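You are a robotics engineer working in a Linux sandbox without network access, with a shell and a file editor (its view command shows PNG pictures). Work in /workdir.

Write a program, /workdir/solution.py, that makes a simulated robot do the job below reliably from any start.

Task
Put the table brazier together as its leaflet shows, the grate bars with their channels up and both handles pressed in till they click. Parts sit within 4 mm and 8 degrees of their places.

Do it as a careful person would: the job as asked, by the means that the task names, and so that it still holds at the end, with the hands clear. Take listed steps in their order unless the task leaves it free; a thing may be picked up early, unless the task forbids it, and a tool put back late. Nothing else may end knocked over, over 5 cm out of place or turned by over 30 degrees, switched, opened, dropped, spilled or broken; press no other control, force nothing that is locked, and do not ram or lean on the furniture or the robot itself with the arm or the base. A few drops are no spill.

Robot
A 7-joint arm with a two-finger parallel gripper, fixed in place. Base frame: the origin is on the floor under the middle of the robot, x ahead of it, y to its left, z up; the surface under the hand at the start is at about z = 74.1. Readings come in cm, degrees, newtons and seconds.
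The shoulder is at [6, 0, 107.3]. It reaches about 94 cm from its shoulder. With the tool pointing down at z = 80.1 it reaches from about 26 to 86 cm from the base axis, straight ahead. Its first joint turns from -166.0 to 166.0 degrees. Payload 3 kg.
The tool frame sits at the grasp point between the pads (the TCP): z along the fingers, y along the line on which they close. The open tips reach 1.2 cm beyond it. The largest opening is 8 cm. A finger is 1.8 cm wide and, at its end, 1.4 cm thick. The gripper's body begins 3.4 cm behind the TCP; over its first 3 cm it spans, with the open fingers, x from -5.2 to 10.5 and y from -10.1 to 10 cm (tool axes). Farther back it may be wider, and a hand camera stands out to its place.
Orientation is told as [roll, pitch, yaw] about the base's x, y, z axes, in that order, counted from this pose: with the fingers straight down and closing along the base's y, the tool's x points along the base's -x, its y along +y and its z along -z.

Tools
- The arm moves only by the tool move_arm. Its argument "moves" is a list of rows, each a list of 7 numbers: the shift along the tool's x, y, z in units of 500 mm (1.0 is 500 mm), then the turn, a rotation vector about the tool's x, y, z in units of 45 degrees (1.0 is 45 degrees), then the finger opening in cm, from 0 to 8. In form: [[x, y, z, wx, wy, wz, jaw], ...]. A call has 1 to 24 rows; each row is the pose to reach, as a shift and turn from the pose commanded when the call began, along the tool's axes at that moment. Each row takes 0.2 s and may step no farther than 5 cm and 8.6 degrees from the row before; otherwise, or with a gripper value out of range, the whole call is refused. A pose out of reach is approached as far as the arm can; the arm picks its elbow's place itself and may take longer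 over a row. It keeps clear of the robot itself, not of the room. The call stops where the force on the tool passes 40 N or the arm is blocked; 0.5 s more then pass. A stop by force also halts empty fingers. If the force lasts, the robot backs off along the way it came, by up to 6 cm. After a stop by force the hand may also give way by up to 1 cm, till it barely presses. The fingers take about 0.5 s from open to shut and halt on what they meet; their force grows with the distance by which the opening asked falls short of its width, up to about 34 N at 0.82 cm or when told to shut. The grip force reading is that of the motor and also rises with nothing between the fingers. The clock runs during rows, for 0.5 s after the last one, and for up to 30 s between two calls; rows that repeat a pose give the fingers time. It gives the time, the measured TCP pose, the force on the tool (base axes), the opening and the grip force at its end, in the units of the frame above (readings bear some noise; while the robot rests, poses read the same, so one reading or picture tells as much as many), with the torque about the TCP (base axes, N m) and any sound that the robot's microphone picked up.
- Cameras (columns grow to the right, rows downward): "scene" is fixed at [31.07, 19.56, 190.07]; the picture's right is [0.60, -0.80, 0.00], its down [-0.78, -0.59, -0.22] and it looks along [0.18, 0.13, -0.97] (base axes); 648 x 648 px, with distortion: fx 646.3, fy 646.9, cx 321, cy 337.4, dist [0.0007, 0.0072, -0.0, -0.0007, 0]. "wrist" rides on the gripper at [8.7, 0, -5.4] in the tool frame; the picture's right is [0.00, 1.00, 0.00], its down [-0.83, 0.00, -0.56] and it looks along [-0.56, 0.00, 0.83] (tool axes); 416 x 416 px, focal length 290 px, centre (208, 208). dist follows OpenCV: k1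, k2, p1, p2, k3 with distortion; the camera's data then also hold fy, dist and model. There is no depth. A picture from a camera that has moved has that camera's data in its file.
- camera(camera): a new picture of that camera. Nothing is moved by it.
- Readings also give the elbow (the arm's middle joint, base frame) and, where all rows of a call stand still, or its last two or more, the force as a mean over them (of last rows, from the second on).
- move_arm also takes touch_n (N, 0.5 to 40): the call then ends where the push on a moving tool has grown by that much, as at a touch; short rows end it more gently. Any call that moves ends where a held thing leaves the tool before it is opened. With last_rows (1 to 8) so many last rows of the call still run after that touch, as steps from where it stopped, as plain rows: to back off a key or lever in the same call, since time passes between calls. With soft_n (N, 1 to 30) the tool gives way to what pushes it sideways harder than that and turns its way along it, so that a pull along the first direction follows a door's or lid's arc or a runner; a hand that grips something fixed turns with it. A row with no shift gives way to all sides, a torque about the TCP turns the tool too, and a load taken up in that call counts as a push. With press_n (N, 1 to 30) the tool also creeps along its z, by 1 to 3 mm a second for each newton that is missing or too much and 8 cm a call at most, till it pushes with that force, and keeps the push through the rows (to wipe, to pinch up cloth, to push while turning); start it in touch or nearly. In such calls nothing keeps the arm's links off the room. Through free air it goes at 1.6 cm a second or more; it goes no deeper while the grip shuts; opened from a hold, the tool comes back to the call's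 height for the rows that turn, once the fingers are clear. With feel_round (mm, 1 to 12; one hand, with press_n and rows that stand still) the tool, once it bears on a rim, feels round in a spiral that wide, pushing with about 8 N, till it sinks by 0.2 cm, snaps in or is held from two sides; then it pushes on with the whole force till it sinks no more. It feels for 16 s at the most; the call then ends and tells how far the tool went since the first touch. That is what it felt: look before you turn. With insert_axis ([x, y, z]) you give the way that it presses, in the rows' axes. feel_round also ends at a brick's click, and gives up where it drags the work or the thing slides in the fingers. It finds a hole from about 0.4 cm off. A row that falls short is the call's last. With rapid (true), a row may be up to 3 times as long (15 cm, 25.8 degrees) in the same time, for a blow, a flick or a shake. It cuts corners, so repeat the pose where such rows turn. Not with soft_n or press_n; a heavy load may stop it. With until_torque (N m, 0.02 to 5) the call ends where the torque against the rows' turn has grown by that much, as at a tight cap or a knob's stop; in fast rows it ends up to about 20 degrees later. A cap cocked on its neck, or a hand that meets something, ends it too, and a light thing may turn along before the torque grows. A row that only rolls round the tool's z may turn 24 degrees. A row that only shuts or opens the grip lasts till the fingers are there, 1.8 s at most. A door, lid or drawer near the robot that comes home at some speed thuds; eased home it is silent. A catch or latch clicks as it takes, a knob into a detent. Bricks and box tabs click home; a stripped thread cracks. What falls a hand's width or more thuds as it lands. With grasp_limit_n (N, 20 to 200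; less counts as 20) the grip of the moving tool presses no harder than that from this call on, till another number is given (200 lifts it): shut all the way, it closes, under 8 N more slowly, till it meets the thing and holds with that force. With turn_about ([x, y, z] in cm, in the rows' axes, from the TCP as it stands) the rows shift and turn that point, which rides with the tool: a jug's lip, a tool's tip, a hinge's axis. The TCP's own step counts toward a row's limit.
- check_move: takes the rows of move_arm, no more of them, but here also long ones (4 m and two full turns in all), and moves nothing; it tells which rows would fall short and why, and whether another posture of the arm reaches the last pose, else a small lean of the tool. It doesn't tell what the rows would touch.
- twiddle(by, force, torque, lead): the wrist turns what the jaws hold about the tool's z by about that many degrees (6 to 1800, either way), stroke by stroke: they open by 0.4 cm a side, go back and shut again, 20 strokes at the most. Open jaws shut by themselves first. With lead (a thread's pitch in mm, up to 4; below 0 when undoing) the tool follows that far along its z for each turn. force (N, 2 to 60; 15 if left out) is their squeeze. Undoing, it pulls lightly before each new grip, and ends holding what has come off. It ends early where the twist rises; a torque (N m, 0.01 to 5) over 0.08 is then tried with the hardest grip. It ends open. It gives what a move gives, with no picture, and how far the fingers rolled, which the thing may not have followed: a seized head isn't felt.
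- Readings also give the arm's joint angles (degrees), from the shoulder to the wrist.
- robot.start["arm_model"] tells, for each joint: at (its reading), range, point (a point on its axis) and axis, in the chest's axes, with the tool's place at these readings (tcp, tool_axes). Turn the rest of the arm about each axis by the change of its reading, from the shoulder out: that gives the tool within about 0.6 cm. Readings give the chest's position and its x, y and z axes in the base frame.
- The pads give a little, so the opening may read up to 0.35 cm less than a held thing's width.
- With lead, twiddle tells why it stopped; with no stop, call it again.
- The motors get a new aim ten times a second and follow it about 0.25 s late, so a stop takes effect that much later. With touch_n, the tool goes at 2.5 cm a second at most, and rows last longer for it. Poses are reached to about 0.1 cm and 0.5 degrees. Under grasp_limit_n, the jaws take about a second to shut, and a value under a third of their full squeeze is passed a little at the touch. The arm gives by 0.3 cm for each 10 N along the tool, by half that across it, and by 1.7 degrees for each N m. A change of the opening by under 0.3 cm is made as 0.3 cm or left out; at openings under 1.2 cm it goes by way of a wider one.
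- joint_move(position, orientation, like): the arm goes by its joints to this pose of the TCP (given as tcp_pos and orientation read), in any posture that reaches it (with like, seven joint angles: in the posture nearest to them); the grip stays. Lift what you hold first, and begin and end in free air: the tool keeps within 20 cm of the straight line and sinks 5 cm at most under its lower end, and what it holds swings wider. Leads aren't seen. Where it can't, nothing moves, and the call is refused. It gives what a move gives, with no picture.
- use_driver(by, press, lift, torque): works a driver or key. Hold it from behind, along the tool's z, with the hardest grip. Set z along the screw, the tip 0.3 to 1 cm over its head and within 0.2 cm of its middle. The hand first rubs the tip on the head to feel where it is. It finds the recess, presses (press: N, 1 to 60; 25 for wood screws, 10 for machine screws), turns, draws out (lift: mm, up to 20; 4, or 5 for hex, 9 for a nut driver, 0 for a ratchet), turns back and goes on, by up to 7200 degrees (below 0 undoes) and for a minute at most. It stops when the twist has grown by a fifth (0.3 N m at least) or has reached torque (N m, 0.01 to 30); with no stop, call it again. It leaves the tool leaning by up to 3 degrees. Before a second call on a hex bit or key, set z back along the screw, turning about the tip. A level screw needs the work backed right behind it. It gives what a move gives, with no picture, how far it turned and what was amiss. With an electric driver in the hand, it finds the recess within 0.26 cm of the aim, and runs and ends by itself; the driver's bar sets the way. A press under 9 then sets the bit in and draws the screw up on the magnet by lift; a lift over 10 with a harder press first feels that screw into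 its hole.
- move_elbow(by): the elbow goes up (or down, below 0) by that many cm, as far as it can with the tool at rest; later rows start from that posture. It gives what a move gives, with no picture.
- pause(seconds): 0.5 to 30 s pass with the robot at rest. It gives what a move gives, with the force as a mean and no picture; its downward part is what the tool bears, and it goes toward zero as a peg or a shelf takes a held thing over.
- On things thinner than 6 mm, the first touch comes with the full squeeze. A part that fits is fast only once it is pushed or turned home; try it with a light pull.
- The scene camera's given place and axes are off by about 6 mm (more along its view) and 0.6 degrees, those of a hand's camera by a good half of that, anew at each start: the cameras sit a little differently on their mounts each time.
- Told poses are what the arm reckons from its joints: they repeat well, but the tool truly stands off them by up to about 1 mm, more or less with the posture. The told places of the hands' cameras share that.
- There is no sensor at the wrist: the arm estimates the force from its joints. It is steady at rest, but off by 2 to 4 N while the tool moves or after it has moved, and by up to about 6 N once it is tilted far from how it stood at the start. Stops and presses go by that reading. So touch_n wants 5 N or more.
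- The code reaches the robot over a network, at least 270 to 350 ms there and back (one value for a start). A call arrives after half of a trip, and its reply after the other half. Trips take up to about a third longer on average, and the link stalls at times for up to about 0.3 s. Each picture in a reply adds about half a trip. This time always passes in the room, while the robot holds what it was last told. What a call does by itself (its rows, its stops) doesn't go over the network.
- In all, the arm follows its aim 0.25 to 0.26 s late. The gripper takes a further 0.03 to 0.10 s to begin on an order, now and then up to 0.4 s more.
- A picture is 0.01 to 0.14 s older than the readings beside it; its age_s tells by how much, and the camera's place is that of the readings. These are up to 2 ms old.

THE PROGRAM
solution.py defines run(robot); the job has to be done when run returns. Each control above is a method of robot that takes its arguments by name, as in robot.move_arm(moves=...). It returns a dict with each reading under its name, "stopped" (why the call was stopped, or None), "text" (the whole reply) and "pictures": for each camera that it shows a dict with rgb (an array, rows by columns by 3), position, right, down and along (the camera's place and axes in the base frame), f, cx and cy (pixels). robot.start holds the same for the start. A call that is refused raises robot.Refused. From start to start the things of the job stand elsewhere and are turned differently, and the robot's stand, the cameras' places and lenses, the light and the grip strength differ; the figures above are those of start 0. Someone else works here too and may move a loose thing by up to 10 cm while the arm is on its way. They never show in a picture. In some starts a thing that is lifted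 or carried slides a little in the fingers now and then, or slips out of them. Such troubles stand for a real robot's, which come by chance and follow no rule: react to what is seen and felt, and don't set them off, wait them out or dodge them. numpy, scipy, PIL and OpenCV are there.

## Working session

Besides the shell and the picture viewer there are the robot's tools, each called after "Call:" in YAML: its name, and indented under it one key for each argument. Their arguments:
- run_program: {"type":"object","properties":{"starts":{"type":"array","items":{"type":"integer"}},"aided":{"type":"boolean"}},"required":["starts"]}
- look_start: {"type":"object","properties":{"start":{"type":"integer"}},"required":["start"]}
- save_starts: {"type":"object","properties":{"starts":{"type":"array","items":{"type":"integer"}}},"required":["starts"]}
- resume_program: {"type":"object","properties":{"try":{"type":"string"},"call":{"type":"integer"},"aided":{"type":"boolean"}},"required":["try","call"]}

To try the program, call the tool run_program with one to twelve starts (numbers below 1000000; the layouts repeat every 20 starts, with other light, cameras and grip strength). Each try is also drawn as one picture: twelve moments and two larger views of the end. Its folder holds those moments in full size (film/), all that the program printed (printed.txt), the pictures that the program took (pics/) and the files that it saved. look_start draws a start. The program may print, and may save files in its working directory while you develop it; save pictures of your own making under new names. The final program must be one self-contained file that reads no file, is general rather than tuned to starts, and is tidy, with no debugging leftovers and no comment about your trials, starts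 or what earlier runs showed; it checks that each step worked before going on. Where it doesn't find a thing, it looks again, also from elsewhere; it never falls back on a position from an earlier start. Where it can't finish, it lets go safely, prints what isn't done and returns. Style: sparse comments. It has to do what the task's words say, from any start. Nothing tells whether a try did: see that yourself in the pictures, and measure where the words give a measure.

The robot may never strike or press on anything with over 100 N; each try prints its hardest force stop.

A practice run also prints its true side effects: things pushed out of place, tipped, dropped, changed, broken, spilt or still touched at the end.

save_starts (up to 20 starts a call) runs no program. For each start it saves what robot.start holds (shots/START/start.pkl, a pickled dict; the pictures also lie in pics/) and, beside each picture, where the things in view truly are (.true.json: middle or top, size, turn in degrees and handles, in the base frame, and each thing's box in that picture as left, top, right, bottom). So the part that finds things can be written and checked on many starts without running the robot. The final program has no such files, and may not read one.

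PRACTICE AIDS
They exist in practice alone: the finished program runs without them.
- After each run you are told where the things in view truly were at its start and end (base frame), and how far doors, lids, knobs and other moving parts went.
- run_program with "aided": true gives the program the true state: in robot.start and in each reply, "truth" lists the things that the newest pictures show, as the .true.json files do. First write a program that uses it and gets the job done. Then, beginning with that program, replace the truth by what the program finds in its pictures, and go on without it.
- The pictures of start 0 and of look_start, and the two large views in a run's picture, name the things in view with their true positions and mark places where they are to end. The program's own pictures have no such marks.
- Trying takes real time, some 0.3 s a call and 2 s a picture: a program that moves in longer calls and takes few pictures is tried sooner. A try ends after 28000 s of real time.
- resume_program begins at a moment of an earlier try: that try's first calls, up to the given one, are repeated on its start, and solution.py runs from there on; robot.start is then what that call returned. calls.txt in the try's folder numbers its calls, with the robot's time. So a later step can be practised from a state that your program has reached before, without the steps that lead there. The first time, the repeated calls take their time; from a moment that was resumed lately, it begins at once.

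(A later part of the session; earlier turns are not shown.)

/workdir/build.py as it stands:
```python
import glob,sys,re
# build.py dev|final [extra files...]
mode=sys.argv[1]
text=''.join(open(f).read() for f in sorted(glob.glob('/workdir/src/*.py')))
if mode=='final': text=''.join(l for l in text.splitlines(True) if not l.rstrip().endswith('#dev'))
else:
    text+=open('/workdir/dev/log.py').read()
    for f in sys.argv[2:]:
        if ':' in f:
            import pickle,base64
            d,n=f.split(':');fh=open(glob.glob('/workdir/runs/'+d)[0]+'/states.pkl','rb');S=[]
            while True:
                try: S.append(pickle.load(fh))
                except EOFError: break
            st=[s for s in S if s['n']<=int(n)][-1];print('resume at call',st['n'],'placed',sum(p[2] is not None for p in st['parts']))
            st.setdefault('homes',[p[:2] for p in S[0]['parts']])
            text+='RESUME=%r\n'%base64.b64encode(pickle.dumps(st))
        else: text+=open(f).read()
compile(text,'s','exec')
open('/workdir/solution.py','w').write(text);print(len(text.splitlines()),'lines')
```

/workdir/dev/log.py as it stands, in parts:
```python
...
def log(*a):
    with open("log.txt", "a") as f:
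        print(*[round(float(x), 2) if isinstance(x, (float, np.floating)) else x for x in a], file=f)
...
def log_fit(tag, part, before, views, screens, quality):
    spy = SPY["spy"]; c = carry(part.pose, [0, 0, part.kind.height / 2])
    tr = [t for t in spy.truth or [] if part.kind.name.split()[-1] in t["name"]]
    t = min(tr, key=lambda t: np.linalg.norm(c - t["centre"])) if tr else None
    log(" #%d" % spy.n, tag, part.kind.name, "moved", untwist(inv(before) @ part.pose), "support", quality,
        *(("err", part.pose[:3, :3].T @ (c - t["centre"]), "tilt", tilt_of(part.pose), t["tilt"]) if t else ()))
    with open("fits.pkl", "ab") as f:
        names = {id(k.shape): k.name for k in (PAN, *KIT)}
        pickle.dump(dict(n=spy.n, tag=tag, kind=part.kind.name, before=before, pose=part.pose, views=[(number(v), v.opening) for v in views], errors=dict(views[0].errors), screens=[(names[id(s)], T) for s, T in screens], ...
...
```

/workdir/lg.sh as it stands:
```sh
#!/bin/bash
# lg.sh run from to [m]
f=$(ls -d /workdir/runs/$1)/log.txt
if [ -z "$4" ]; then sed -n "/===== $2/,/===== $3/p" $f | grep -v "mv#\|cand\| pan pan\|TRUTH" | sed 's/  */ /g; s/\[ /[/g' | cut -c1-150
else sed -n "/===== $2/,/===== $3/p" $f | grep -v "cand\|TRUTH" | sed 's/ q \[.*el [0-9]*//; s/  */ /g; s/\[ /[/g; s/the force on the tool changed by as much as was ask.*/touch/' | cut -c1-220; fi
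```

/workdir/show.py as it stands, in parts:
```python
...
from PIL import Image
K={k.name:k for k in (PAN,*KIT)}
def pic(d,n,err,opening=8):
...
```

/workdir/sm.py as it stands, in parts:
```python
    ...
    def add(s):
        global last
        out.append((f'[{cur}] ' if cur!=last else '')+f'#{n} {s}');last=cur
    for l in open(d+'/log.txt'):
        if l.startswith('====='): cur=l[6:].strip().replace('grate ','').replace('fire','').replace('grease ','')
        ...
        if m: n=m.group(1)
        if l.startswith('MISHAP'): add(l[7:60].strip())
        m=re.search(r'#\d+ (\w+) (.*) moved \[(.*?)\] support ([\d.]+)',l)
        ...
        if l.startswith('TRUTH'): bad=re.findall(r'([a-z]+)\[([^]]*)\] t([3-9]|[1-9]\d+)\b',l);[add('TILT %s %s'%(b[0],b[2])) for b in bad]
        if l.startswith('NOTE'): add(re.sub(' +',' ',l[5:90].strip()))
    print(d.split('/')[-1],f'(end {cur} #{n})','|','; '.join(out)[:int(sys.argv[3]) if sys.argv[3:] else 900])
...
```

Call:
run_program:
  starts: [0,9,36,4,5,8,13,18]
  aided: true

```text
start 0: the program crashed; ended at 106 s after 42 calls; force stops 0; side effects: bz brick is still touched; picture: runs/027_start0/film.png
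truly, at the start (base frame, cm): brazier pan middle [55.5, 39.6, 79.0], turned -48.0 degrees; grate bar middle [20.6, 48.5, 76.9], turned 54.0 degrees; grate bar middle [22.6, 51.2, 76.9], turned 54.0 degrees; grate bar middle [24.6, 54.0, 76.9], turned 54.0 degrees; grate bar middle [26.6, 56.7, 76.9], turned 54.0 degrees; grate bar middle [28.6, 59.5, 76.9], turned 54.0 degrees; grate bar middle [30.6, 62.3, 76.9], turned 54.0 degrees; grate bar middle [32.6, 65.0, 76.9], turned 54.0 degrees; grate bar middle [34.6, 67.8, 76.9], turned 54.0 degrees; grate bar middle [36.6, 70.5, 76.9], turned 54.0 degrees; grate comb middle [41.5, 27.0, 76.7], turned -51.0 degrees; grate comb middle [44.4, 29.4, 76.7], turned -51.0 degrees; grease gutter middle [38.1, 24.2, 75.9], turned -51.0 degrees; small firebrick middle [66.3, -3.3, 76.0], turned -121.0 degrees; small firebrick middle [68.7, 8.0, 76.0], turned 42.0 degrees; small firebrick middle [74.3, 13.1, 76.0], turned 42.0 degrees
truly, at the end (base frame, cm): brazier pan middle [55.5, 39.6, 79.0], turned -48.0 degrees; grate bar middle [20.6, 48.5, 76.9], turned 54.0 degrees; grate bar middle [22.6, 51.2, 76.9], turned 54.0 degrees; grate bar middle [24.6, 54.0, 76.9], turned 54.0 degrees; grate bar middle [26.6, 56.7, 76.9], turned 54.0 degrees; grate bar middle [28.6, 59.5, 76.9], turned 54.0 degrees; grate bar middle [30.6, 62.3, 76.9], turned 54.0 degrees; grate bar middle [32.6, 65.0, 76.9], turned 54.0 degrees; grate bar middle [34.6, 67.8, 76.9], turned 54.0 degrees; grate bar middle [36.6, 70.5, 76.9], turned 54.0 degrees; grate comb middle [41.5, 27.0, 76.7], turned -51.0 degrees; grate comb middle [44.4, 29.4, 76.7], turned -51.0 degrees; grease gutter middle [38.1, 24.2, 75.9], turned -51.0 degrees; small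 firebrick middle [50.8, 47.8, 84.5], turned -48.0 degrees; small firebrick middle [68.7, 8.0, 76.0], turned 42.0 degrees; small firebrick middle [74.3, 13.1, 76.0], turned 42.0 degrees
Traceback (most recent call last):
  File "solution.py", line 1985, in run
    stage()
    ~~~~~^^
  File "solution.py", line 1960, in assemble
    self.step()
    ~~~~~~~~~^^
  File "solution.py", line 1951, in step
    self.fill(place)
    ~~~~~~~~~^^^^^^^
  File "solution.py", line 1936, in fill
    self.put(place)
    ~~~~~~~~^^^^^^^
  File "solution.py", line 1840, in put
    if not self.check_pan([self.check_hold()]):
           ~~~~~~~~~~~~~~^^^^^^^^^^^^^^^^^^^^^
  File "solution.py", line 1665, in check_pan
    log_fit("pan", pan, before, views, screens, quality)  #dev
    ~~~~~~~^^^^^^^^^^^^^^^^^^^^^^^^^^^^^^^^^^^^^^^^^^^^^
  File "solution.py", line 2023, in log_fit
    pickle.dump(dict(n=spy.n, tag=tag, kind=part.kind.name, before=before, pose=part.pose, views=[(number(v), v.opening) for v in views], errors=dict(views[0].errors), screens=[(names[id(s)], T) for s, T in screens], truth=t), f)
                                                                                                                                                                                  ~~~~~^^^^^^^
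KeyError: 140234871764880

start 9: the program crashed; ended at 86 s after 34 calls; force stops 0; side effects: none; picture: runs/027_start9/film.png
truly, at the start (base frame, cm): brazier pan middle [66.1, -5.7, 78.3], turned -97.0 degrees; grate bar middle [56.3, 29.9, 76.2], turned -14.0 degrees; grate bar middle [59.6, 29.1, 76.2], turned -14.0 degrees; grate bar middle [62.9, 28.3, 76.2], turned -14.0 degrees; grate bar middle [66.2, 27.5, 76.2], turned -14.0 degrees; grate bar middle [69.6, 26.7, 76.2], turned -14.0 degrees; grate bar middle [72.9, 25.9, 76.2], turned -14.0 degrees; grate bar middle [76.2, 25.1, 76.2], turned -14.0 degrees; grate bar middle [79.5, 24.3, 76.2], turned -14.0 degrees; grate bar middle [82.8, 23.5, 76.2], turned -14.0 degrees; grate comb middle [49.0, -3.7, 76.0], turned -97.0 degrees; grate comb middle [52.8, -4.2, 76.0], turned -97.0 degrees; grease gutter middle [41.7, -2.5, 74.7], turned 84.0 degrees; small firebrick middle [42.6, -36.5, 75.3], turned -61.0 degrees; small firebrick middle [52.3, -36.8, 75.3], turned -7.0 degrees; small firebrick middle [59.8, -37.7, 75.3], turned -7.0 degrees
truly, at the end (base frame, cm): brazier pan middle [66.1, -5.7, 78.3], turned -97.0 degrees; grate bar middle [56.3, 29.9, 76.2], turned -14.0 degrees; grate bar middle [59.6, 29.1, 76.2], turned -14.0 degrees; grate bar middle [62.9, 28.3, 76.2], turned -14.0 degrees; grate bar middle [66.2, 27.5, 76.2], turned -14.0 degrees; grate bar middle [69.6, 26.7, 76.2], turned -14.0 degrees; grate bar middle [72.9, 25.9, 76.2], turned -14.0 degrees; grate bar middle [76.2, 25.1, 76.2], turned -14.0 degrees; grate bar middle [79.5, 24.3, 76.2], turned -14.0 degrees; grate bar middle [82.8, 23.5, 76.2], turned -14.0 degrees; grate comb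 middle [49.0, -3.7, 76.0], turned -97.0 degrees; grate comb middle [52.8, -4.2, 76.0], turned -97.0 degrees; grease gutter middle [41.7, -2.5, 74.7], turned 84.0 degrees; small firebrick middle [42.6, -36.5, 75.3], turned -61.0 degrees; small firebrick middle [52.3, -36.8, 75.3], turned -7.0 degrees; small firebrick middle [59.8, -37.7, 75.3], turned -7.0 degrees
Traceback (most recent call last):
  File "solution.py", line 1985, in run
    stage()
    ~~~~~^^
  File "solution.py", line 1960, in assemble
    self.step()
    ~~~~~~~~~^^
  File "solution.py", line 1951, in step
    self.fill(place)
    ~~~~~~~~~^^^^^^^
  File "solution.py", line 1930, in fill
    self.pick(part, grip)
    ~~~~~~~~~^^^^^^^^^^^^
  File "solution.py", line 2059, in pick
    return _pick(self, part, grip)
  File "solution.py", line 1807, in pick
    self.aim_at(part, grip)
    ~~~~~~~~~~~^^^^^^^^^^^^
  File "solution.py", line 1796, in aim_at
    if self.refit(part, views):
       ~~~~~~~~~~^^^^^^^^^^^^^
  File "solution.py", line 1677, in refit
    log_fit("refit", part, before, views, screens, quality)  #dev
    ~~~~~~~^^^^^^^^^^^^^^^^^^^^^^^^^^^^^^^^^^^^^^^^^^^^^^^^
  File "solution.py", line 2023, in log_fit
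    pickle.dump(dict(n=spy.n, tag=tag, kind=part.kind.name, before=before, pose=part.pose, views=[(number(v), v.opening) for v in views], errors=dict(views[0].errors), screens=[(names[id(s)], T) for s, T in screens], truth=t), f)
                                                                                                                                                                                  ~~~~~^^^^^^^
KeyError: 140054185359248

start 36: the program crashed; ended at 87 s after 34 calls; force stops 0; side effects: none; picture: runs/027_start36/film.png
truly, at the start (base frame, cm): brazier pan middle [57.5, -39.5, 78.4], turned -129.0 degrees; grate bar middle [62.9, -4.1, 76.3], turned -43.0 degrees; grate bar middle [65.4, -6.4, 76.3], turned -43.0 degrees; grate bar middle [67.9, -8.7, 76.3], turned -43.0 degrees; grate bar middle [70.4, -11.0, 76.3], turned -43.0 degrees; grate bar middle [72.8, -13.4, 76.3], turned -43.0 degrees; grate bar middle [75.3, -15.7, 76.3], turned -43.0 degrees; grate bar middle [77.8, -18.0, 76.3], turned -43.0 degrees; grate bar middle [80.3, -20.3, 76.3], turned -43.0 degrees; grate bar middle [82.8, -22.6, 76.3], turned -43.0 degrees; grate comb middle [43.9, -26.4, 76.1], turned -128.0 degrees; grate comb middle [46.9, -28.7, 76.1], turned -128.0 degrees; grease gutter middle [40.4, -23.7, 75.2], turned -128.0 degrees; small firebrick middle [18.8, -51.6, 75.2], turned -90.0 degrees; small firebrick middle [27.6, -62.3, 75.3], turned 133.0 degrees; small firebrick middle [31.6, -66.5, 75.3], turned -49.0 degrees
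truly, at the end (base frame, cm): brazier pan middle [57.5, -39.5, 78.4], turned -129.0 degrees; grate bar middle [62.9, -4.1, 76.3], turned -43.0 degrees; grate bar middle [65.4, -6.4, 76.3], turned -43.0 degrees; grate bar middle [67.9, -8.7, 76.3], turned -43.0 degrees; grate bar middle [70.4, -11.0, 76.3], turned -43.0 degrees; grate bar middle [72.8, -13.4, 76.3], turned -43.0 degrees; grate bar middle [75.3, -15.7, 76.3], turned -43.0 degrees; grate bar middle [77.8, -18.0, 76.3], turned -43.0 degrees; grate bar middle [80.3, -20.3, 76.3], turned -43.0 degrees; grate bar middle [82.8, -22.6, 76.3], turned -43.0 degrees; grate comb middle [43.9, -26.4, 76.1], turned -128.0 degrees; grate comb middle [46.9, -28.7, 76.1], turned -128.0 degrees; grease gutter middle [40.4, -23.7, 75.2], turned -128.0 degrees; small firebrick middle [18.8, -51.6, 75.2], turned -90.0 degrees; small firebrick middle [27.6, -62.3, 75.3], turned 133.0 degrees; small firebrick middle [31.6, -66.5, 75.3], turned -49.0 degrees
Traceback (most recent call last):
  File "solution.py", line 1985, in run
    stage()
    ~~~~~^^
  File "solution.py", line 1960, in assemble
    self.step()
    ~~~~~~~~~^^
  File "solution.py", line 1951, in step
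    self.fill(place)
    ~~~~~~~~~^^^^^^^
  File "solution.py", line 1930, in fill
    self.pick(part, grip)
    ~~~~~~~~~^^^^^^^^^^^^
  File "solution.py", line 2059, in pick
    return _pick(self, part, grip)
  File "solution.py", line 1807, in pick
    self.aim_at(part, grip)
    ~~~~~~~~~~~^^^^^^^^^^^^
  File "solution.py", line 1796, in aim_at
    if self.refit(part, views):
       ~~~~~~~~~~^^^^^^^^^^^^^
  File "solution.py", line 1677, in refit
    log_fit("refit", part, before, views, screens, quality)  #dev
    ~~~~~~~^^^^^^^^^^^^^^^^^^^^^^^^^^^^^^^^^^^^^^^^^^^^^^^^
  File "solution.py", line 2023, in log_fit
    pickle.dump(dict(n=spy.n, tag=tag, kind=part.kind.name, before=before, pose=part.pose, views=[(number(v), v.opening) for v in views], errors=dict(views[0].errors), screens=[(names[id(s)], T) for s, T in screens], truth=t), f)
                                                                                                                                                                                  ~~~~~^^^^^^^
KeyError: 139835723315088

start 4: the program crashed; ended at 88 s after 34 calls; force stops 0; side effects: none; picture: runs/027_start4/film.png
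truly, at the start (base frame, cm): brazier pan middle [64.4, 16.3, 78.5], turned -82.0 degrees; grate bar middle [42.1, 49.7, 76.4], turned 3.0 degrees; grate bar middle [45.5, 49.9, 76.4], turned 3.0 degrees; grate bar middle [48.9, 50.1, 76.4], turned 3.0 degrees; grate bar middle [52.3, 50.2, 76.4], turned 3.0 degrees; grate bar middle [55.7, 50.4, 76.4], turned 3.0 degrees; grate bar middle [59.1, 50.6, 76.4], turned 3.0 degrees; grate bar middle [62.5, 50.8, 76.4], turned 3.0 degrees; grate bar middle [65.9, 51.0, 76.4], turned 3.0 degrees; grate bar middle [69.3, 51.2, 76.4], turned 3.0 degrees; grate comb middle [41.9, 18.7, 76.2], turned -80.0 degrees; grate comb middle [45.6, 19.4, 76.2], turned -80.0 degrees; grease gutter middle [37.6, 17.9, 75.4], turned -80.0 degrees; small firebrick middle [45.2, -20.6, 75.5], turned 9.0 degrees; small firebrick middle [52.8, -23.5, 75.5], turned 26.0 degrees; small firebrick middle [60.2, -18.2, 75.5], turned 9.0 degrees
truly, at the end (base frame, cm): brazier pan middle [64.4, 16.3, 78.5], turned -82.0 degrees; grate bar middle [42.1, 49.7, 76.4], turned 3.0 degrees; grate bar middle [45.5, 49.9, 76.4], turned 3.0 degrees; grate bar middle [48.9, 50.1, 76.4], turned 3.0 degrees; grate bar middle [52.3, 50.2, 76.4], turned 3.0 degrees; grate bar middle [55.7, 50.4, 76.4], turned 3.0 degrees; grate bar middle [59.1, 50.6, 76.4], turned 3.0 degrees; grate bar middle [62.5, 50.8, 76.4], turned 3.0 degrees; grate bar middle [65.9, 51.0, 76.4], turned 3.0 degrees; grate bar middle [69.3, 51.2, 76.4], turned 3.0 degrees; grate comb middle [41.9, 18.7, 76.2], turned -80.0 degrees; grate comb middle [45.6, 19.4, 76.2], turned -80.0 degrees; grease gutter middle [37.6, 17.9, 75.4], turned -80.0 degrees; small firebrick middle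 [45.2, -20.6, 75.5], turned 9.0 degrees; small firebrick middle [52.8, -23.5, 75.5], turned 26.0 degrees; small firebrick middle [60.2, -18.2, 75.5], turned 9.0 degrees
Traceback (most recent call last):
  File "solution.py", line 1985, in run
    stage()
    ~~~~~^^
  File "solution.py", line 1960, in assemble
    self.step()
    ~~~~~~~~~^^
  File "solution.py", line 1951, in step
    self.fill(place)
    ~~~~~~~~~^^^^^^^
  File "solution.py", line 1930, in fill
    self.pick(part, grip)
    ~~~~~~~~~^^^^^^^^^^^^
  File "solution.py", line 2059, in pick
    return _pick(self, part, grip)
  File "solution.py", line 1807, in pick
    self.aim_at(part, grip)
    ~~~~~~~~~~~^^^^^^^^^^^^
  File "solution.py", line 1796, in aim_at
    if self.refit(part, views):
       ~~~~~~~~~~^^^^^^^^^^^^^
  File "solution.py", line 1677, in refit
    log_fit("refit", part, before, views, screens, quality)  #dev
    ~~~~~~~^^^^^^^^^^^^^^^^^^^^^^^^^^^^^^^^^^^^^^^^^^^^^^^^
  File "solution.py", line 2023, in log_fit
    pickle.dump(dict(n=spy.n, tag=tag, kind=part.kind.name, before=before, pose=part.pose, views=[(number(v), v.opening) for v in views], errors=dict(views[0].errors), screens=[(names[id(s)], T) for s, T in screens], truth=t), f)
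                                                                                                                                                                                  ~~~~~^^^^^^^
KeyError: 139728739202960

start 5: the program crashed; ended at 84 s after 34 calls; force stops 0; side effects: none; picture: runs/027_start5/film.png
truly, at the start (base frame, cm): brazier pan middle [66.2, 4.1, 78.1], turned -90.0 degrees; grate bar middle [50.8, 34.6, 76.0], turned 12.0 degrees; grate bar middle [54.1, 35.3, 76.0], turned 12.0 degrees; grate bar middle [57.5, 36.0, 76.0], turned 12.0 degrees; grate bar middle [60.8, 36.7, 76.0], turned 12.0 degrees; grate bar middle [64.1, 37.4, 76.0], turned 12.0 degrees; grate bar middle [67.5, 38.2, 76.0], turned 12.0 degrees; grate bar middle [70.8, 38.9, 76.0], turned 12.0 degrees; grate bar middle [74.1, 39.6, 76.0], turned 12.0 degrees; grate bar middle [77.4, 40.3, 76.0], turned 12.0 degrees; grate comb middle [47.0, 4.3, 75.8], turned -88.0 degrees; grate comb middle [50.8, 4.4, 75.8], turned -88.0 degrees; grease gutter middle [42.6, 4.1, 75.0], turned -88.0 degrees; small firebrick middle [48.7, -30.3, 75.1], turned 2.0 degrees; small firebrick middle [56.3, -30.0, 75.1], turned 2.0 degrees; small firebrick middle [63.9, -29.7, 75.1], turned 2.0 degrees
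truly, at the end (base frame, cm): brazier pan middle [66.2, 4.1, 78.1], turned -90.0 degrees; grate bar middle [50.8, 34.6, 76.0], turned 12.0 degrees; grate bar middle [54.1, 35.3, 76.0], turned 12.0 degrees; grate bar middle [57.5, 36.0, 76.0], turned 12.0 degrees; grate bar middle [60.8, 36.7, 76.0], turned 12.0 degrees; grate bar middle [64.1, 37.4, 76.0], turned 12.0 degrees; grate bar middle [67.5, 38.2, 76.0], turned 12.0 degrees; grate bar middle [70.8, 38.9, 76.0], turned 12.0 degrees; grate bar middle [74.1, 39.6, 76.0], turned 12.0 degrees; grate bar middle [77.4, 40.3, 76.0], turned 12.0 degrees; grate comb middle [47.0, 4.3, 75.8], turned -88.0 degrees; grate comb middle [50.8, 4.4, 75.8], turned -88.0 degrees; grease gutter middle [42.6, 4.1, 75.0], turned -88.0 degrees; small firebrick middle [48.7, -30.3, 75.1], turned 2.0 degrees; small firebrick middle [56.3, -30.0, 75.1], turned 2.0 degrees; small firebrick middle [63.9, -29.7, 75.1], turned 2.0 degrees
Traceback (most recent call last):
  File "solution.py", line 1985, in run
    stage()
    ~~~~~^^
  File "solution.py", line 1960, in assemble
    self.step()
    ~~~~~~~~~^^
  File "solution.py", line 1951, in step
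    self.fill(place)
    ~~~~~~~~~^^^^^^^
  File "solution.py", line 1930, in fill
    self.pick(part, grip)
    ~~~~~~~~~^^^^^^^^^^^^
  File "solution.py", line 2059, in pick
    return _pick(self, part, grip)
  File "solution.py", line 1807, in pick
    self.aim_at(part, grip)
    ~~~~~~~~~~~^^^^^^^^^^^^
  File "solution.py", line 1796, in aim_at
    if self.refit(part, views):
       ~~~~~~~~~~^^^^^^^^^^^^^
  File "solution.py", line 1677, in refit
    log_fit("refit", part, before, views, screens, quality)  #dev
    ~~~~~~~^^^^^^^^^^^^^^^^^^^^^^^^^^^^^^^^^^^^^^^^^^^^^^^^
  File "solution.py", line 2023, in log_fit
    pickle.dump(dict(n=spy.n, tag=tag, kind=part.kind.name, before=before, pose=part.pose, views=[(number(v), v.opening) for v in views], errors=dict(views[0].errors), screens=[(names[id(s)], T) for s, T in screens], truth=t), f)
                                                                                                                                                                                  ~~~~~^^^^^^^
KeyError: 140114895779728

start 8: the program crashed; ended at 102 s after 42 calls; force stops 0; side effects: bz brick is still touched; picture: runs/027_start8/film.png
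truly, at the start (base frame, cm): brazier pan middle [65.9, 24.3, 79.2], turned -85.0 degrees; grate bar middle [44.9, 56.2, 77.1], turned -5.0 degrees; grate bar middle [48.3, 55.9, 77.1], turned -5.0 degrees; grate bar middle [51.7, 55.6, 77.1], turned -5.0 degrees; grate bar middle [55.1, 55.4, 77.1], turned -5.0 degrees; grate bar middle [58.5, 55.1, 77.1], turned -5.0 degrees; grate bar middle [61.8, 54.8, 77.1], turned -5.0 degrees; grate bar middle [65.2, 54.5, 77.1], turned -5.0 degrees; grate bar middle [68.6, 54.3, 77.1], turned -5.0 degrees; grate bar middle [72.0, 54.0, 77.1], turned -5.0 degrees; grate comb middle [45.9, 20.2, 76.9], turned -84.0 degrees; grate comb middle [49.7, 20.6, 76.9], turned -84.0 degrees; grease gutter middle [40.9, 22.7, 76.0], turned 99.0 degrees; small firebrick middle [48.8, -16.8, 76.1], turned 133.0 degrees; small firebrick middle [60.3, -16.6, 76.1], turned 8.0 degrees; small firebrick middle [67.4, -11.1, 76.1], turned 1.0 degrees
truly, at the end (base frame, cm): brazier pan middle [65.9, 24.3, 79.2], turned -85.0 degrees; grate bar middle [44.9, 56.2, 77.1], turned -5.0 degrees; grate bar middle [48.3, 55.9, 77.1], turned -5.0 degrees; grate bar middle [51.7, 55.6, 77.1], turned -5.0 degrees; grate bar middle [55.1, 55.4, 77.1], turned -5.0 degrees; grate bar middle [58.5, 55.1, 77.1], turned -5.0 degrees; grate bar middle [61.8, 54.8, 77.1], turned -5.0 degrees; grate bar middle [65.2, 54.5, 77.1], turned -5.0 degrees; grate bar middle [68.6, 54.3, 77.1], turned -5.0 degrees; grate bar middle [72.0, 54.0, 77.1], turned -5.0 degrees; grate comb middle [45.9, 20.2, 76.9], turned -84.0 degrees; grate comb middle [49.7, 20.6, 76.9], turned -84.0 degrees; grease gutter middle [40.9, 22.7, 76.0], turned 99.0 degrees; small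 firebrick middle [67.2, 33.7, 84.1], turned 96.0 degrees; small firebrick middle [60.3, -16.6, 76.1], turned 8.0 degrees; small firebrick middle [67.4, -11.1, 76.1], turned 1.0 degrees
Traceback (most recent call last):
  File "solution.py", line 1985, in run
    stage()
    ~~~~~^^
  File "solution.py", line 1960, in assemble
    self.step()
    ~~~~~~~~~^^
  File "solution.py", line 1951, in step
    self.fill(place)
    ~~~~~~~~~^^^^^^^
  File "solution.py", line 1936, in fill
    self.put(place)
    ~~~~~~~~^^^^^^^
  File "solution.py", line 1840, in put
    if not self.check_pan([self.check_hold()]):
           ~~~~~~~~~~~~~~^^^^^^^^^^^^^^^^^^^^^
  File "solution.py", line 1665, in check_pan
    log_fit("pan", pan, before, views, screens, quality)  #dev
    ~~~~~~~^^^^^^^^^^^^^^^^^^^^^^^^^^^^^^^^^^^^^^^^^^^^^
  File "solution.py", line 2023, in log_fit
    pickle.dump(dict(n=spy.n, tag=tag, kind=part.kind.name, before=before, pose=part.pose, views=[(number(v), v.opening) for v in views], errors=dict(views[0].errors), screens=[(names[id(s)], T) for s, T in screens], truth=t), f)
                                                                                                                                                                                  ~~~~~^^^^^^^
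KeyError: 140178848937872

start 13: the program crashed; ended at 121 s after 52 calls; force stops 0; side effects: none; picture: runs/027_start13/film.png
truly, at the start (base frame, cm): brazier pan middle [65.2, 3.9, 78.3], turned -91.0 degrees; grate bar middle [44.0, 36.1, 76.2], turned -7.0 degrees; grate bar middle [47.4, 35.6, 76.2], turned -7.0 degrees; grate bar middle [50.8, 35.2, 76.2], turned -7.0 degrees; grate bar middle [54.1, 34.7, 76.2], turned -7.0 degrees; grate bar middle [57.5, 34.3, 76.2], turned -7.0 degrees; grate bar middle [60.9, 33.8, 76.2], turned -7.0 degrees; grate bar middle [64.3, 33.4, 76.2], turned -7.0 degrees; grate bar middle [67.6, 33.0, 76.2], turned -7.0 degrees; grate bar middle [71.0, 32.5, 76.2], turned -7.0 degrees; grate comb middle [47.4, 3.6, 76.0], turned -92.0 degrees; grate comb middle [51.2, 3.5, 76.0], turned -92.0 degrees; grease gutter middle [43.0, 3.7, 75.1], turned -92.0 degrees; small firebrick middle [46.6, -35.8, 75.2], turned -3.0 degrees; small firebrick middle [54.9, -35.7, 75.2], turned 168.0 degrees; small firebrick middle [62.8, -31.4, 75.2], turned -3.0 degrees
truly, at the end (base frame, cm): brazier pan middle [65.2, 3.9, 78.3], turned -91.0 degrees; grate bar middle [44.0, 36.1, 76.2], turned -7.0 degrees; grate bar middle [47.4, 35.6, 76.2], turned -7.0 degrees; grate bar middle [50.8, 35.2, 76.2], turned -7.0 degrees; grate bar middle [54.1, 34.7, 76.2], turned -7.0 degrees; grate bar middle [57.5, 34.3, 76.2], turned -7.0 degrees; grate bar middle [60.9, 33.8, 76.2], turned -7.0 degrees; grate bar middle [64.3, 33.4, 76.2], turned -7.0 degrees; grate bar middle [67.6, 33.0, 76.2], turned -7.0 degrees; grate bar middle [71.0, 32.5, 76.2], turned -7.0 degrees; grate comb middle [47.4, 3.6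, 76.0], turned -92.0 degrees; grate comb middle [51.2, 3.5, 76.0], turned -92.0 degrees; grease gutter middle [43.0, 3.7, 75.1], turned -92.0 degrees; small firebrick middle [64.6, 5.6, 82.4], turned -73.0 degrees; small firebrick middle [54.9, -35.7, 75.2], turned 168.0 degrees; small firebrick middle [62.8, -31.4, 75.2], turned -3.0 degrees
trying again: the part slipped out of the fingers
Traceback (most recent call last):
  File "solution.py", line 1985, in run
    stage()
    ~~~~~^^
  File "solution.py", line 1960, in assemble
    self.step()
    ~~~~~~~~~^^
  File "solution.py", line 1946, in step
    return self.review(self.doubts.pop())
           ~~~~~~~~~~~^^^^^^^^^^^^^^^^^^^
  File "solution.py", line 1585, in review
    self.check_pan(views)
    ~~~~~~~~~~~~~~^^^^^^^
  File "solution.py", line 1665, in check_pan
    log_fit("pan", pan, before, views, screens, quality)  #dev
    ~~~~~~~^^^^^^^^^^^^^^^^^^^^^^^^^^^^^^^^^^^^^^^^^^^^^
  File "solution.py", line 2023, in log_fit
    pickle.dump(dict(n=spy.n, tag=tag, kind=part.kind.name, before=before, pose=part.pose, views=[(number(v), v.opening) for v in views], errors=dict(views[0].errors), screens=[(names[id(s)], T) for s, T in screens], truth=t), f)
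                                                                                                                                                                                  ~~~~~^^^^^^^
KeyError: 140146156320656

start 18: the program crashed; ended at 86 s after 34 calls; force stops 0; side effects: none; picture: runs/027_start18/film.png
truly, at the start (base frame, cm): brazier pan middle [69.1, 14.4, 79.4], turned -97.0 degrees; grate bar middle [49.7, 47.3, 77.3], turned -2.0 degrees; grate bar middle [53.1, 47.2, 77.3], turned -2.0 degrees; grate bar middle [56.5, 47.1, 77.3], turned -2.0 degrees; grate bar middle [59.9, 47.0, 77.3], turned -2.0 degrees; grate bar middle [63.3, 46.9, 77.3], turned -2.0 degrees; grate bar middle [66.7, 46.8, 77.3], turned -2.0 degrees; grate bar middle [70.1, 46.7, 77.3], turned -2.0 degrees; grate bar middle [73.5, 46.6, 77.3], turned -2.0 degrees; grate bar middle [76.9, 46.5, 77.3], turned -2.0 degrees; grate comb middle [49.8, 19.7, 77.1], turned -97.0 degrees; grate comb middle [53.6, 19.3, 77.1], turned -97.0 degrees; grease gutter middle [45.5, 20.3, 76.2], turned -97.0 degrees; small firebrick middle [46.2, -13.5, 76.3], turned -116.0 degrees; small firebrick middle [55.4, -17.4, 76.3], turned -4.0 degrees; small firebrick middle [62.3, -24.0, 76.3], turned 169.0 degrees
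truly, at the end (base frame, cm): brazier pan middle [69.1, 14.4, 79.4], turned -97.0 degrees; grate bar middle [49.7, 47.3, 77.3], turned -2.0 degrees; grate bar middle [53.1, 47.2, 77.3], turned -2.0 degrees; grate bar middle [56.5, 47.1, 77.3], turned -2.0 degrees; grate bar middle [59.9, 47.0, 77.3], turned -2.0 degrees; grate bar middle [63.3, 46.9, 77.3], turned -2.0 degrees; grate bar middle [66.7, 46.8, 77.3], turned -2.0 degrees; grate bar middle [70.1, 46.7, 77.3], turned -2.0 degrees; grate bar middle [73.5, 46.6, 77.3], turned -2.0 degrees; grate bar middle [76.9, 46.5, 77.3], turned -2.0 degrees; grate comb middle [49.8, 19.7, 77.1], turned -97.0 degrees; grate comb middle [53.6, 19.3, 77.1], turned -97.0 degrees; grease gutter middle [45.5, 20.3, 76.2], turned -97.0 degrees; small firebrick middle [46.2, -13.5, 76.3], turned -116.0 degrees; small firebrick middle [55.4, -17.4, 76.3], turned -4.0 degrees; small firebrick middle [62.3, -24.0, 76.3], turned 169.0 degrees
Traceback (most recent call last):
  File "solution.py", line 1985, in run
    stage()
    ~~~~~^^
  File "solution.py", line 1960, in assemble
    self.step()
    ~~~~~~~~~^^
  File "solution.py", line 1951, in step
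    self.fill(place)
    ~~~~~~~~~^^^^^^^
  File "solution.py", line 1930, in fill
    self.pick(part, grip)
    ~~~~~~~~~^^^^^^^^^^^^
  File "solution.py", line 2059, in pick
    return _pick(self, part, grip)
  File "solution.py", line 1807, in pick
    self.aim_at(part, grip)
    ~~~~~~~~~~~^^^^^^^^^^^^
  File "solution.py", line 1796, in aim_at
    if self.refit(part, views):
       ~~~~~~~~~~^^^^^^^^^^^^^
  File "solution.py", line 1677, in refit
    log_fit("refit", part, before, views, screens, quality)  #dev
    ~~~~~~~^^^^^^^^^^^^^^^^^^^^^^^^^^^^^^^^^^^^^^^^^^^^^^^^
  File "solution.py", line 2023, in log_fit
    pickle.dump(dict(n=spy.n, tag=tag, kind=part.kind.name, before=before, pose=part.pose, views=[(number(v), v.opening) for v in views], errors=dict(views[0].errors), screens=[(names[id(s)], T) for s, T in screens], truth=t), f)
                                                                                                                                                                                  ~~~~~^^^^^^^
KeyError: 139639320835984
```

```bash
cd /workdir && sed -i 's/for k in (PAN, \*KIT)}/for k in (PAN, *KIT, *STANDS.values())}/' dev/log.py && sed -i 's/for k in (PAN,\*KIT)}/for k in (PAN,*KIT,*STANDS.values())}/' show.py && cat >> dev/log.py <<'E'
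_run, _print = run, print
def print(*a, **k):
    if not str(a[0]).startswith("trying again"): _print(*[str(x)[:70] for x in a], **k)
def run(robot):
    try: _run(robot)
    except Exception as e:
        import traceback; log("NOTE CRASH", repr(e)); log(traceback.format_exc()); _print("CRASH", repr(e))
E
rm -rf runs/027_*; python3 build.py dev dev/drop.py
```

```text
2081 lines
```

Call:
run_program:
  starts: [36,13]
  aided: true

```text
start 36: the program ran to its end; ended at 492 s after 211 calls; force stops 0; side effects: none; picture: runs/028_start36/film.png
truly, at the start (base frame, cm): brazier pan middle [57.5, -39.5, 78.4], turned -129.0 degrees; grate bar middle [62.9, -4.1, 76.3], turned -43.0 degrees; grate bar middle [65.4, -6.4, 76.3], turned -43.0 degrees; grate bar middle [67.9, -8.7, 76.3], turned -43.0 degrees; grate bar middle [70.4, -11.0, 76.3], turned -43.0 degrees; grate bar middle [72.8, -13.4, 76.3], turned -43.0 degrees; grate bar middle [75.3, -15.7, 76.3], turned -43.0 degrees; grate bar middle [77.8, -18.0, 76.3], turned -43.0 degrees; grate bar middle [80.3, -20.3, 76.3], turned -43.0 degrees; grate bar middle [82.8, -22.6, 76.3], turned -43.0 degrees; grate comb middle [43.9, -26.4, 76.1], turned -128.0 degrees; grate comb middle [46.9, -28.7, 76.1], turned -128.0 degrees; grease gutter middle [40.4, -23.7, 75.2], turned -128.0 degrees; small firebrick middle [18.8, -51.6, 75.2], turned -90.0 degrees; small firebrick middle [27.6, -62.3, 75.3], turned 133.0 degrees; small firebrick middle [31.6, -66.5, 75.3], turned -49.0 degrees
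truly, at the end (base frame, cm): brazier pan middle [57.5, -39.5, 78.4], turned -129.0 degrees; grate bar middle [62.9, -4.1, 76.3], turned -43.0 degrees; grate bar middle [65.4, -6.4, 76.3], turned -43.0 degrees; grate bar middle [67.9, -8.7, 76.3], turned -43.0 degrees; grate bar middle [70.4, -11.0, 76.3], turned -43.0 degrees; grate bar middle [72.8, -13.4, 76.3], turned -43.0 degrees; grate bar middle [75.3, -15.7, 76.3], turned -43.0 degrees; grate bar middle [77.8, -18.0, 76.3], turned -43.0 degrees; grate bar middle [80.3, -20.3, 76.3], turned -43.0 degrees; grate bar middle [82.8, -22.6, 76.3], turned -43.0 degrees; grate comb middle [43.9, -26.4, 76.1], turned -128.0 degrees; grate comb middle [46.9, -28.7, 76.1], turned -128.0 degrees; grease gutter middle [48.1, -31.5, 74.6], turned -129.0 degrees; small firebrick middle [65.1, -33.7, 80.3], turned -129.0 degrees; small firebrick middle [61.3, -38.5, 80.3], turned 51.0 degrees; small firebrick middle [57.3, -43.3, 80.3], turned -129.0 degrees
not done: gutter, comb 1, comb 2, grate bar 1, grate bar 2, grate bar

start 13: the program ran to its end; ended at 729 s after 295 calls; force stops 0; side effects: none; picture: runs/028_start13/film.png
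truly, at the start (base frame, cm): brazier pan middle [65.2, 3.9, 78.3], turned -91.0 degrees; grate bar middle [44.0, 36.1, 76.2], turned -7.0 degrees; grate bar middle [47.4, 35.6, 76.2], turned -7.0 degrees; grate bar middle [50.8, 35.2, 76.2], turned -7.0 degrees; grate bar middle [54.1, 34.7, 76.2], turned -7.0 degrees; grate bar middle [57.5, 34.3, 76.2], turned -7.0 degrees; grate bar middle [60.9, 33.8, 76.2], turned -7.0 degrees; grate bar middle [64.3, 33.4, 76.2], turned -7.0 degrees; grate bar middle [67.6, 33.0, 76.2], turned -7.0 degrees; grate bar middle [71.0, 32.5, 76.2], turned -7.0 degrees; grate comb middle [47.4, 3.6, 76.0], turned -92.0 degrees; grate comb middle [51.2, 3.5, 76.0], turned -92.0 degrees; grease gutter middle [43.0, 3.7, 75.1], turned -92.0 degrees; small firebrick middle [46.6, -35.8, 75.2], turned -3.0 degrees; small firebrick middle [54.9, -35.7, 75.2], turned 168.0 degrees; small firebrick middle [62.8, -31.4, 75.2], turned -3.0 degrees
truly, at the end (base frame, cm): brazier pan middle [65.2, 3.9, 78.3], turned -90.0 degrees; grate bar middle [44.0, 36.1, 76.2], turned -7.0 degrees; grate bar middle [47.4, 35.6, 76.2], turned -7.0 degrees; grate bar middle [50.8, 35.2, 76.2], turned -7.0 degrees; grate bar middle [54.1, 34.7, 76.2], turned -7.0 degrees; grate bar middle [57.5, 34.3, 76.2], turned -7.0 degrees; grate bar middle [60.9, 33.8, 76.2], turned -7.0 degrees; grate bar middle [64.3, 33.4, 76.2], turned -7.0 degrees; grate bar middle [67.6, 33.0, 76.2], turned -7.0 degrees; grate bar middle [71.0, 32.5, 76.2], turned -7.0 degrees; grate comb middle [54.1, 3.7, 75.0], turned -90.0 degrees; grate comb middle [47.4, 3.4, 76.0], turned -94.0 degrees; grease gutter middle [57.3, 3.9, 82.0], turned -91.0 degrees; small firebrick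 middle [67.6, 13.2, 80.2], turned -90.0 degrees; small firebrick middle [67.4, -5.5, 80.2], turned 90.0 degrees; small firebrick middle [67.5, 6.9, 80.2], turned -90.0 degrees
not done: comb 1, comb 2, grate bar 1, grate bar 2, grate bar 3, grate
```

```bash
cd /workdir && sed -i "s/if l.startswith('MISHAP'): add/if l.startswith('MISHAP') and not(out and 'DROP' in out[-1]): add/; s/if l.startswith('NOTE'): add/if l.startswith('NOTE') and not l.startswith('NOTE review') and not re.match(r'NOTE sign.* (0.[7-9]|[1-9].)\\\\d*$',l): add/" sm.py; python3 sm.py '028*' x 1800
```

```text
028_start13 (end comb 1 #295) | [brick 1] #41 DROP firebrick [-5. 1. 13.]; #52 found 1.2 [-1. -1. 9.] 25; [brick 3] #112 thud; #112 DROP firebrick [32. -2. 13.]; #123 found 0.8 [33. -2. 2.] 1; [pot] #173 DROP grease pot [ 26. -20. 9.]; #184 found 1.24 [ 26. -20. 3.] 0; #184 unwind; [gutter] #223 high 0.41; [comb 1] #236 pull comb [-4.2 0.06 -0. ] 0.0; #240 survey; #272 thud; #272 the part slipped out of the fingers; #283 sign comb 0.6; #294 found 0.75 [ 0. -11. 2.] 20; #294 the hand can't get at the comb; #294 the hand can't get at the comb; #294 the hand can't get at the comb; #294 the hand can't get at the comb; #294 the hand can't get at the comb; #294 the hand can't get at the comb; #294 the hand can't get at the comb; #294 the hand can't get at the comb; #294 the hand can't get at the comb; #294 the hand can't get at the comb; #294 the hand can't get at the comb; #294 the hand can't get at the comb; #294 the hand can't get at the comb; #294 the hand can't get at the comb; #294 the hand can't get at the comb; #294 the hand can't get at the comb; #294 the hand can't get at the comb; #294 the hand can't get at the comb
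028_start36 (end gutter #211) | [brick 3] #75 push firebrick [-2.21 -2.03 0. ] 11.81 24.0; #90 the fingers did not get round the firebrick; #117 the fingers did not get round the firebrick; #135 slide -0.0,-0.1,3; #137 slide 0.0,0.0,-3; [gutter] #199 DROP gutter [ 5. -8. 13.]; #210 found 0.9 [ -0. -12. 1.] 90; #210 the hand can't get at the gutter; #210 the hand can't get at the gutter; #210 the hand can't get at the gutter; #210 the hand can't get at the gutter; #210 the hand can't get at the gutter; #210 the hand can't get at the gutter; #210 the hand can't get at the gutter; #210 the hand can't get at the gutter; #210 the hand can't get at the gutter; #210 the hand can't get at the gutter; #210 the hand can't get at the gutter; #210 the hand can't get at the gutter; #210 the hand can't get at the gutter; #210 the hand can't get at the gutter; #210 the hand can't get at the gutter; #210 the hand can't get at the gutter; #210 the hand can't get at the gutter; #210 the hand can't get at the gutter
```

```bash
cd /workdir && python3 - <<'E'
s=open('sm.py').read()
s=s.replace("        global last\n","        global last\n        if out and out[-1].endswith(s): return\n")
open('sm.py','w').write(s)
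E
./lg.sh 028_start36 "firebrick 3" "firebrick 4" m | grep -E "plan|lean|refit|mv#(8[6-9]|11[3-6]) " | cut -c1-200; python3 show.py 028_start36 85 112 203 028_start13 286 288 292; grep -E "mv#27[0-2] " runs/028_start13/log.txt | sed 's/  */ /g' | cut -c1-100
```

```text
plan 3.45 [0. 0.] [3. 0.45 -0. ]
 lean 0.48 wrist 62.59 62.5 5.6 [0.34 1.38]
 #84 refit firebrick moved [0.07 0.02 -0.01 0.41 -0.05 0.01] support 0.78 err [0.08 -0.01 -0.06] tilt 1.19 0
 lean 0.52 wrist 62.57 62.48 5.6 [0.41 1.32]
 #86 refit firebrick moved [-0.03 0.02 0.07 0.65 0.21 -0.06] support 0.78 err [0.06 -0. 0. ] tilt 0.53 0
 lean 0.31 wrist 62.44 62.45 5.6 [0.39 1.31]
 mv#87 t212.0 n4 [33.91 -64.52 77.88] [0.1 -0.1 40.7] miss [0.01 -0. 0.01 -0.1 0.21 0. ] F [-2.2 0.1 -0.9] M [-0.04 -0.09 0.19] jaw 5.6 5.59 0.2 
 mv#88 t213.4 n5 [33.96 -64.56 77.47] [0. -0.6 40.7] miss [-0.01 -0.07 -1.58 0. -0.29 0. ] F [-0.7 0.2 1.3] M [-0.07 0.07 0.13] jaw 5.6 5.59 0.0 {'touch_n': 7} stopped in row 3: touch
 mv#89 t214.6 n2 [33.96 -64.55 77.45] [0. -0.6 40.7] miss [-0.01 0.01 0.02 -0. -0. -0. ] F [-0.7 0.4 1.1] M [-0.08 0.08 0.12] jaw 5.6 5.59 0.1 
plan 8.53 [0. 0.] [-3. 0.45 -0. ]
plan 9.0 [0. 0.] [-3. 0.45 -0. ]
 lean 0.29 wrist 72.98 60.56 5.6 [-0.09 3. ]
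 mv#113 t270.4 n6 [23.49 -66.03 79.37] [-0.1 -0.1 42.8] miss [-0.06 0.03 0.01 0.1 0.19 -0.13] F [-0.9 0.4 1. ] M [0.05 -0.07 0.16] jaw 5.6 5.59 0.1 
 mv#114 t272.0 n4 [23.45 -66.08 77.88] [-0.1 -0.1 42.9] miss [0. 0.02 0. 0.1 0.19 -0.23] F [-1. -0.5 -0.5] M [0.15 -0.09 0.13] jaw 5.6 5.59 0.0 
 mv#115 t273.5 n5 [23.48 -66.13 77.38] [0. -0.4 42.8] miss [0.01 -0.04 -1.5 -0. -0.11 -0.13] F [-0.7 1.2 0.8] M [-0.19 -0.04 0.09] jaw 5.6 5.59 0.1 {'touch_n': 7} stopped in row 3: touch
 mv#116 t274.8 n2 [23.49 -66.16 77.41] [0. -0.4 42.9] miss [0.01 -0.03 -0.03 -0. 0. -0.1 ] F [-0.6 1.2 0.7] M [-0.19 -0.03 0.1 ] jaw 5.6 5.59 0.0 
plan 12.83 [0. 0.] [-3. 0.45 -0. ]
 lean 0.0 wrist 72.72 60.49 5.6 [-0.09 2.99]
 #147 refit firebrick moved [0.04 -0.02 -0.01 -0.2 -0.61 0.39] support 0.92 err [0.04 -0.04 0.01] tilt 0.64 0
 #147 refit firebrick moved [0.05 0.03 0.03 0.67 -0.3 -0.31] support 0.86 err [0.01 0.01 0.05] tilt 0.74 0
 mv#270 t635.5 n2 [43.55 2.15 76.95] [-0.1 0. 86.2] miss [-0.02 -0.01 -0.01 -0. -0.02 0.09] F [1. 2.
 mv#271 t637.4 n5 [43.5 2.09 79.95] [-0.1 0. 86.1] miss [ 0.05 0.04 -0.01 -0. -0.01 0.14] F [ 0.1 1.
 mv#272 t640.3 n13 [58.84 2.22 87.03] [-0.8 0.1 88. ] miss [ 0.19 14.57 0.75 -0.05 0.16 1.6 ] F [ 0.
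```

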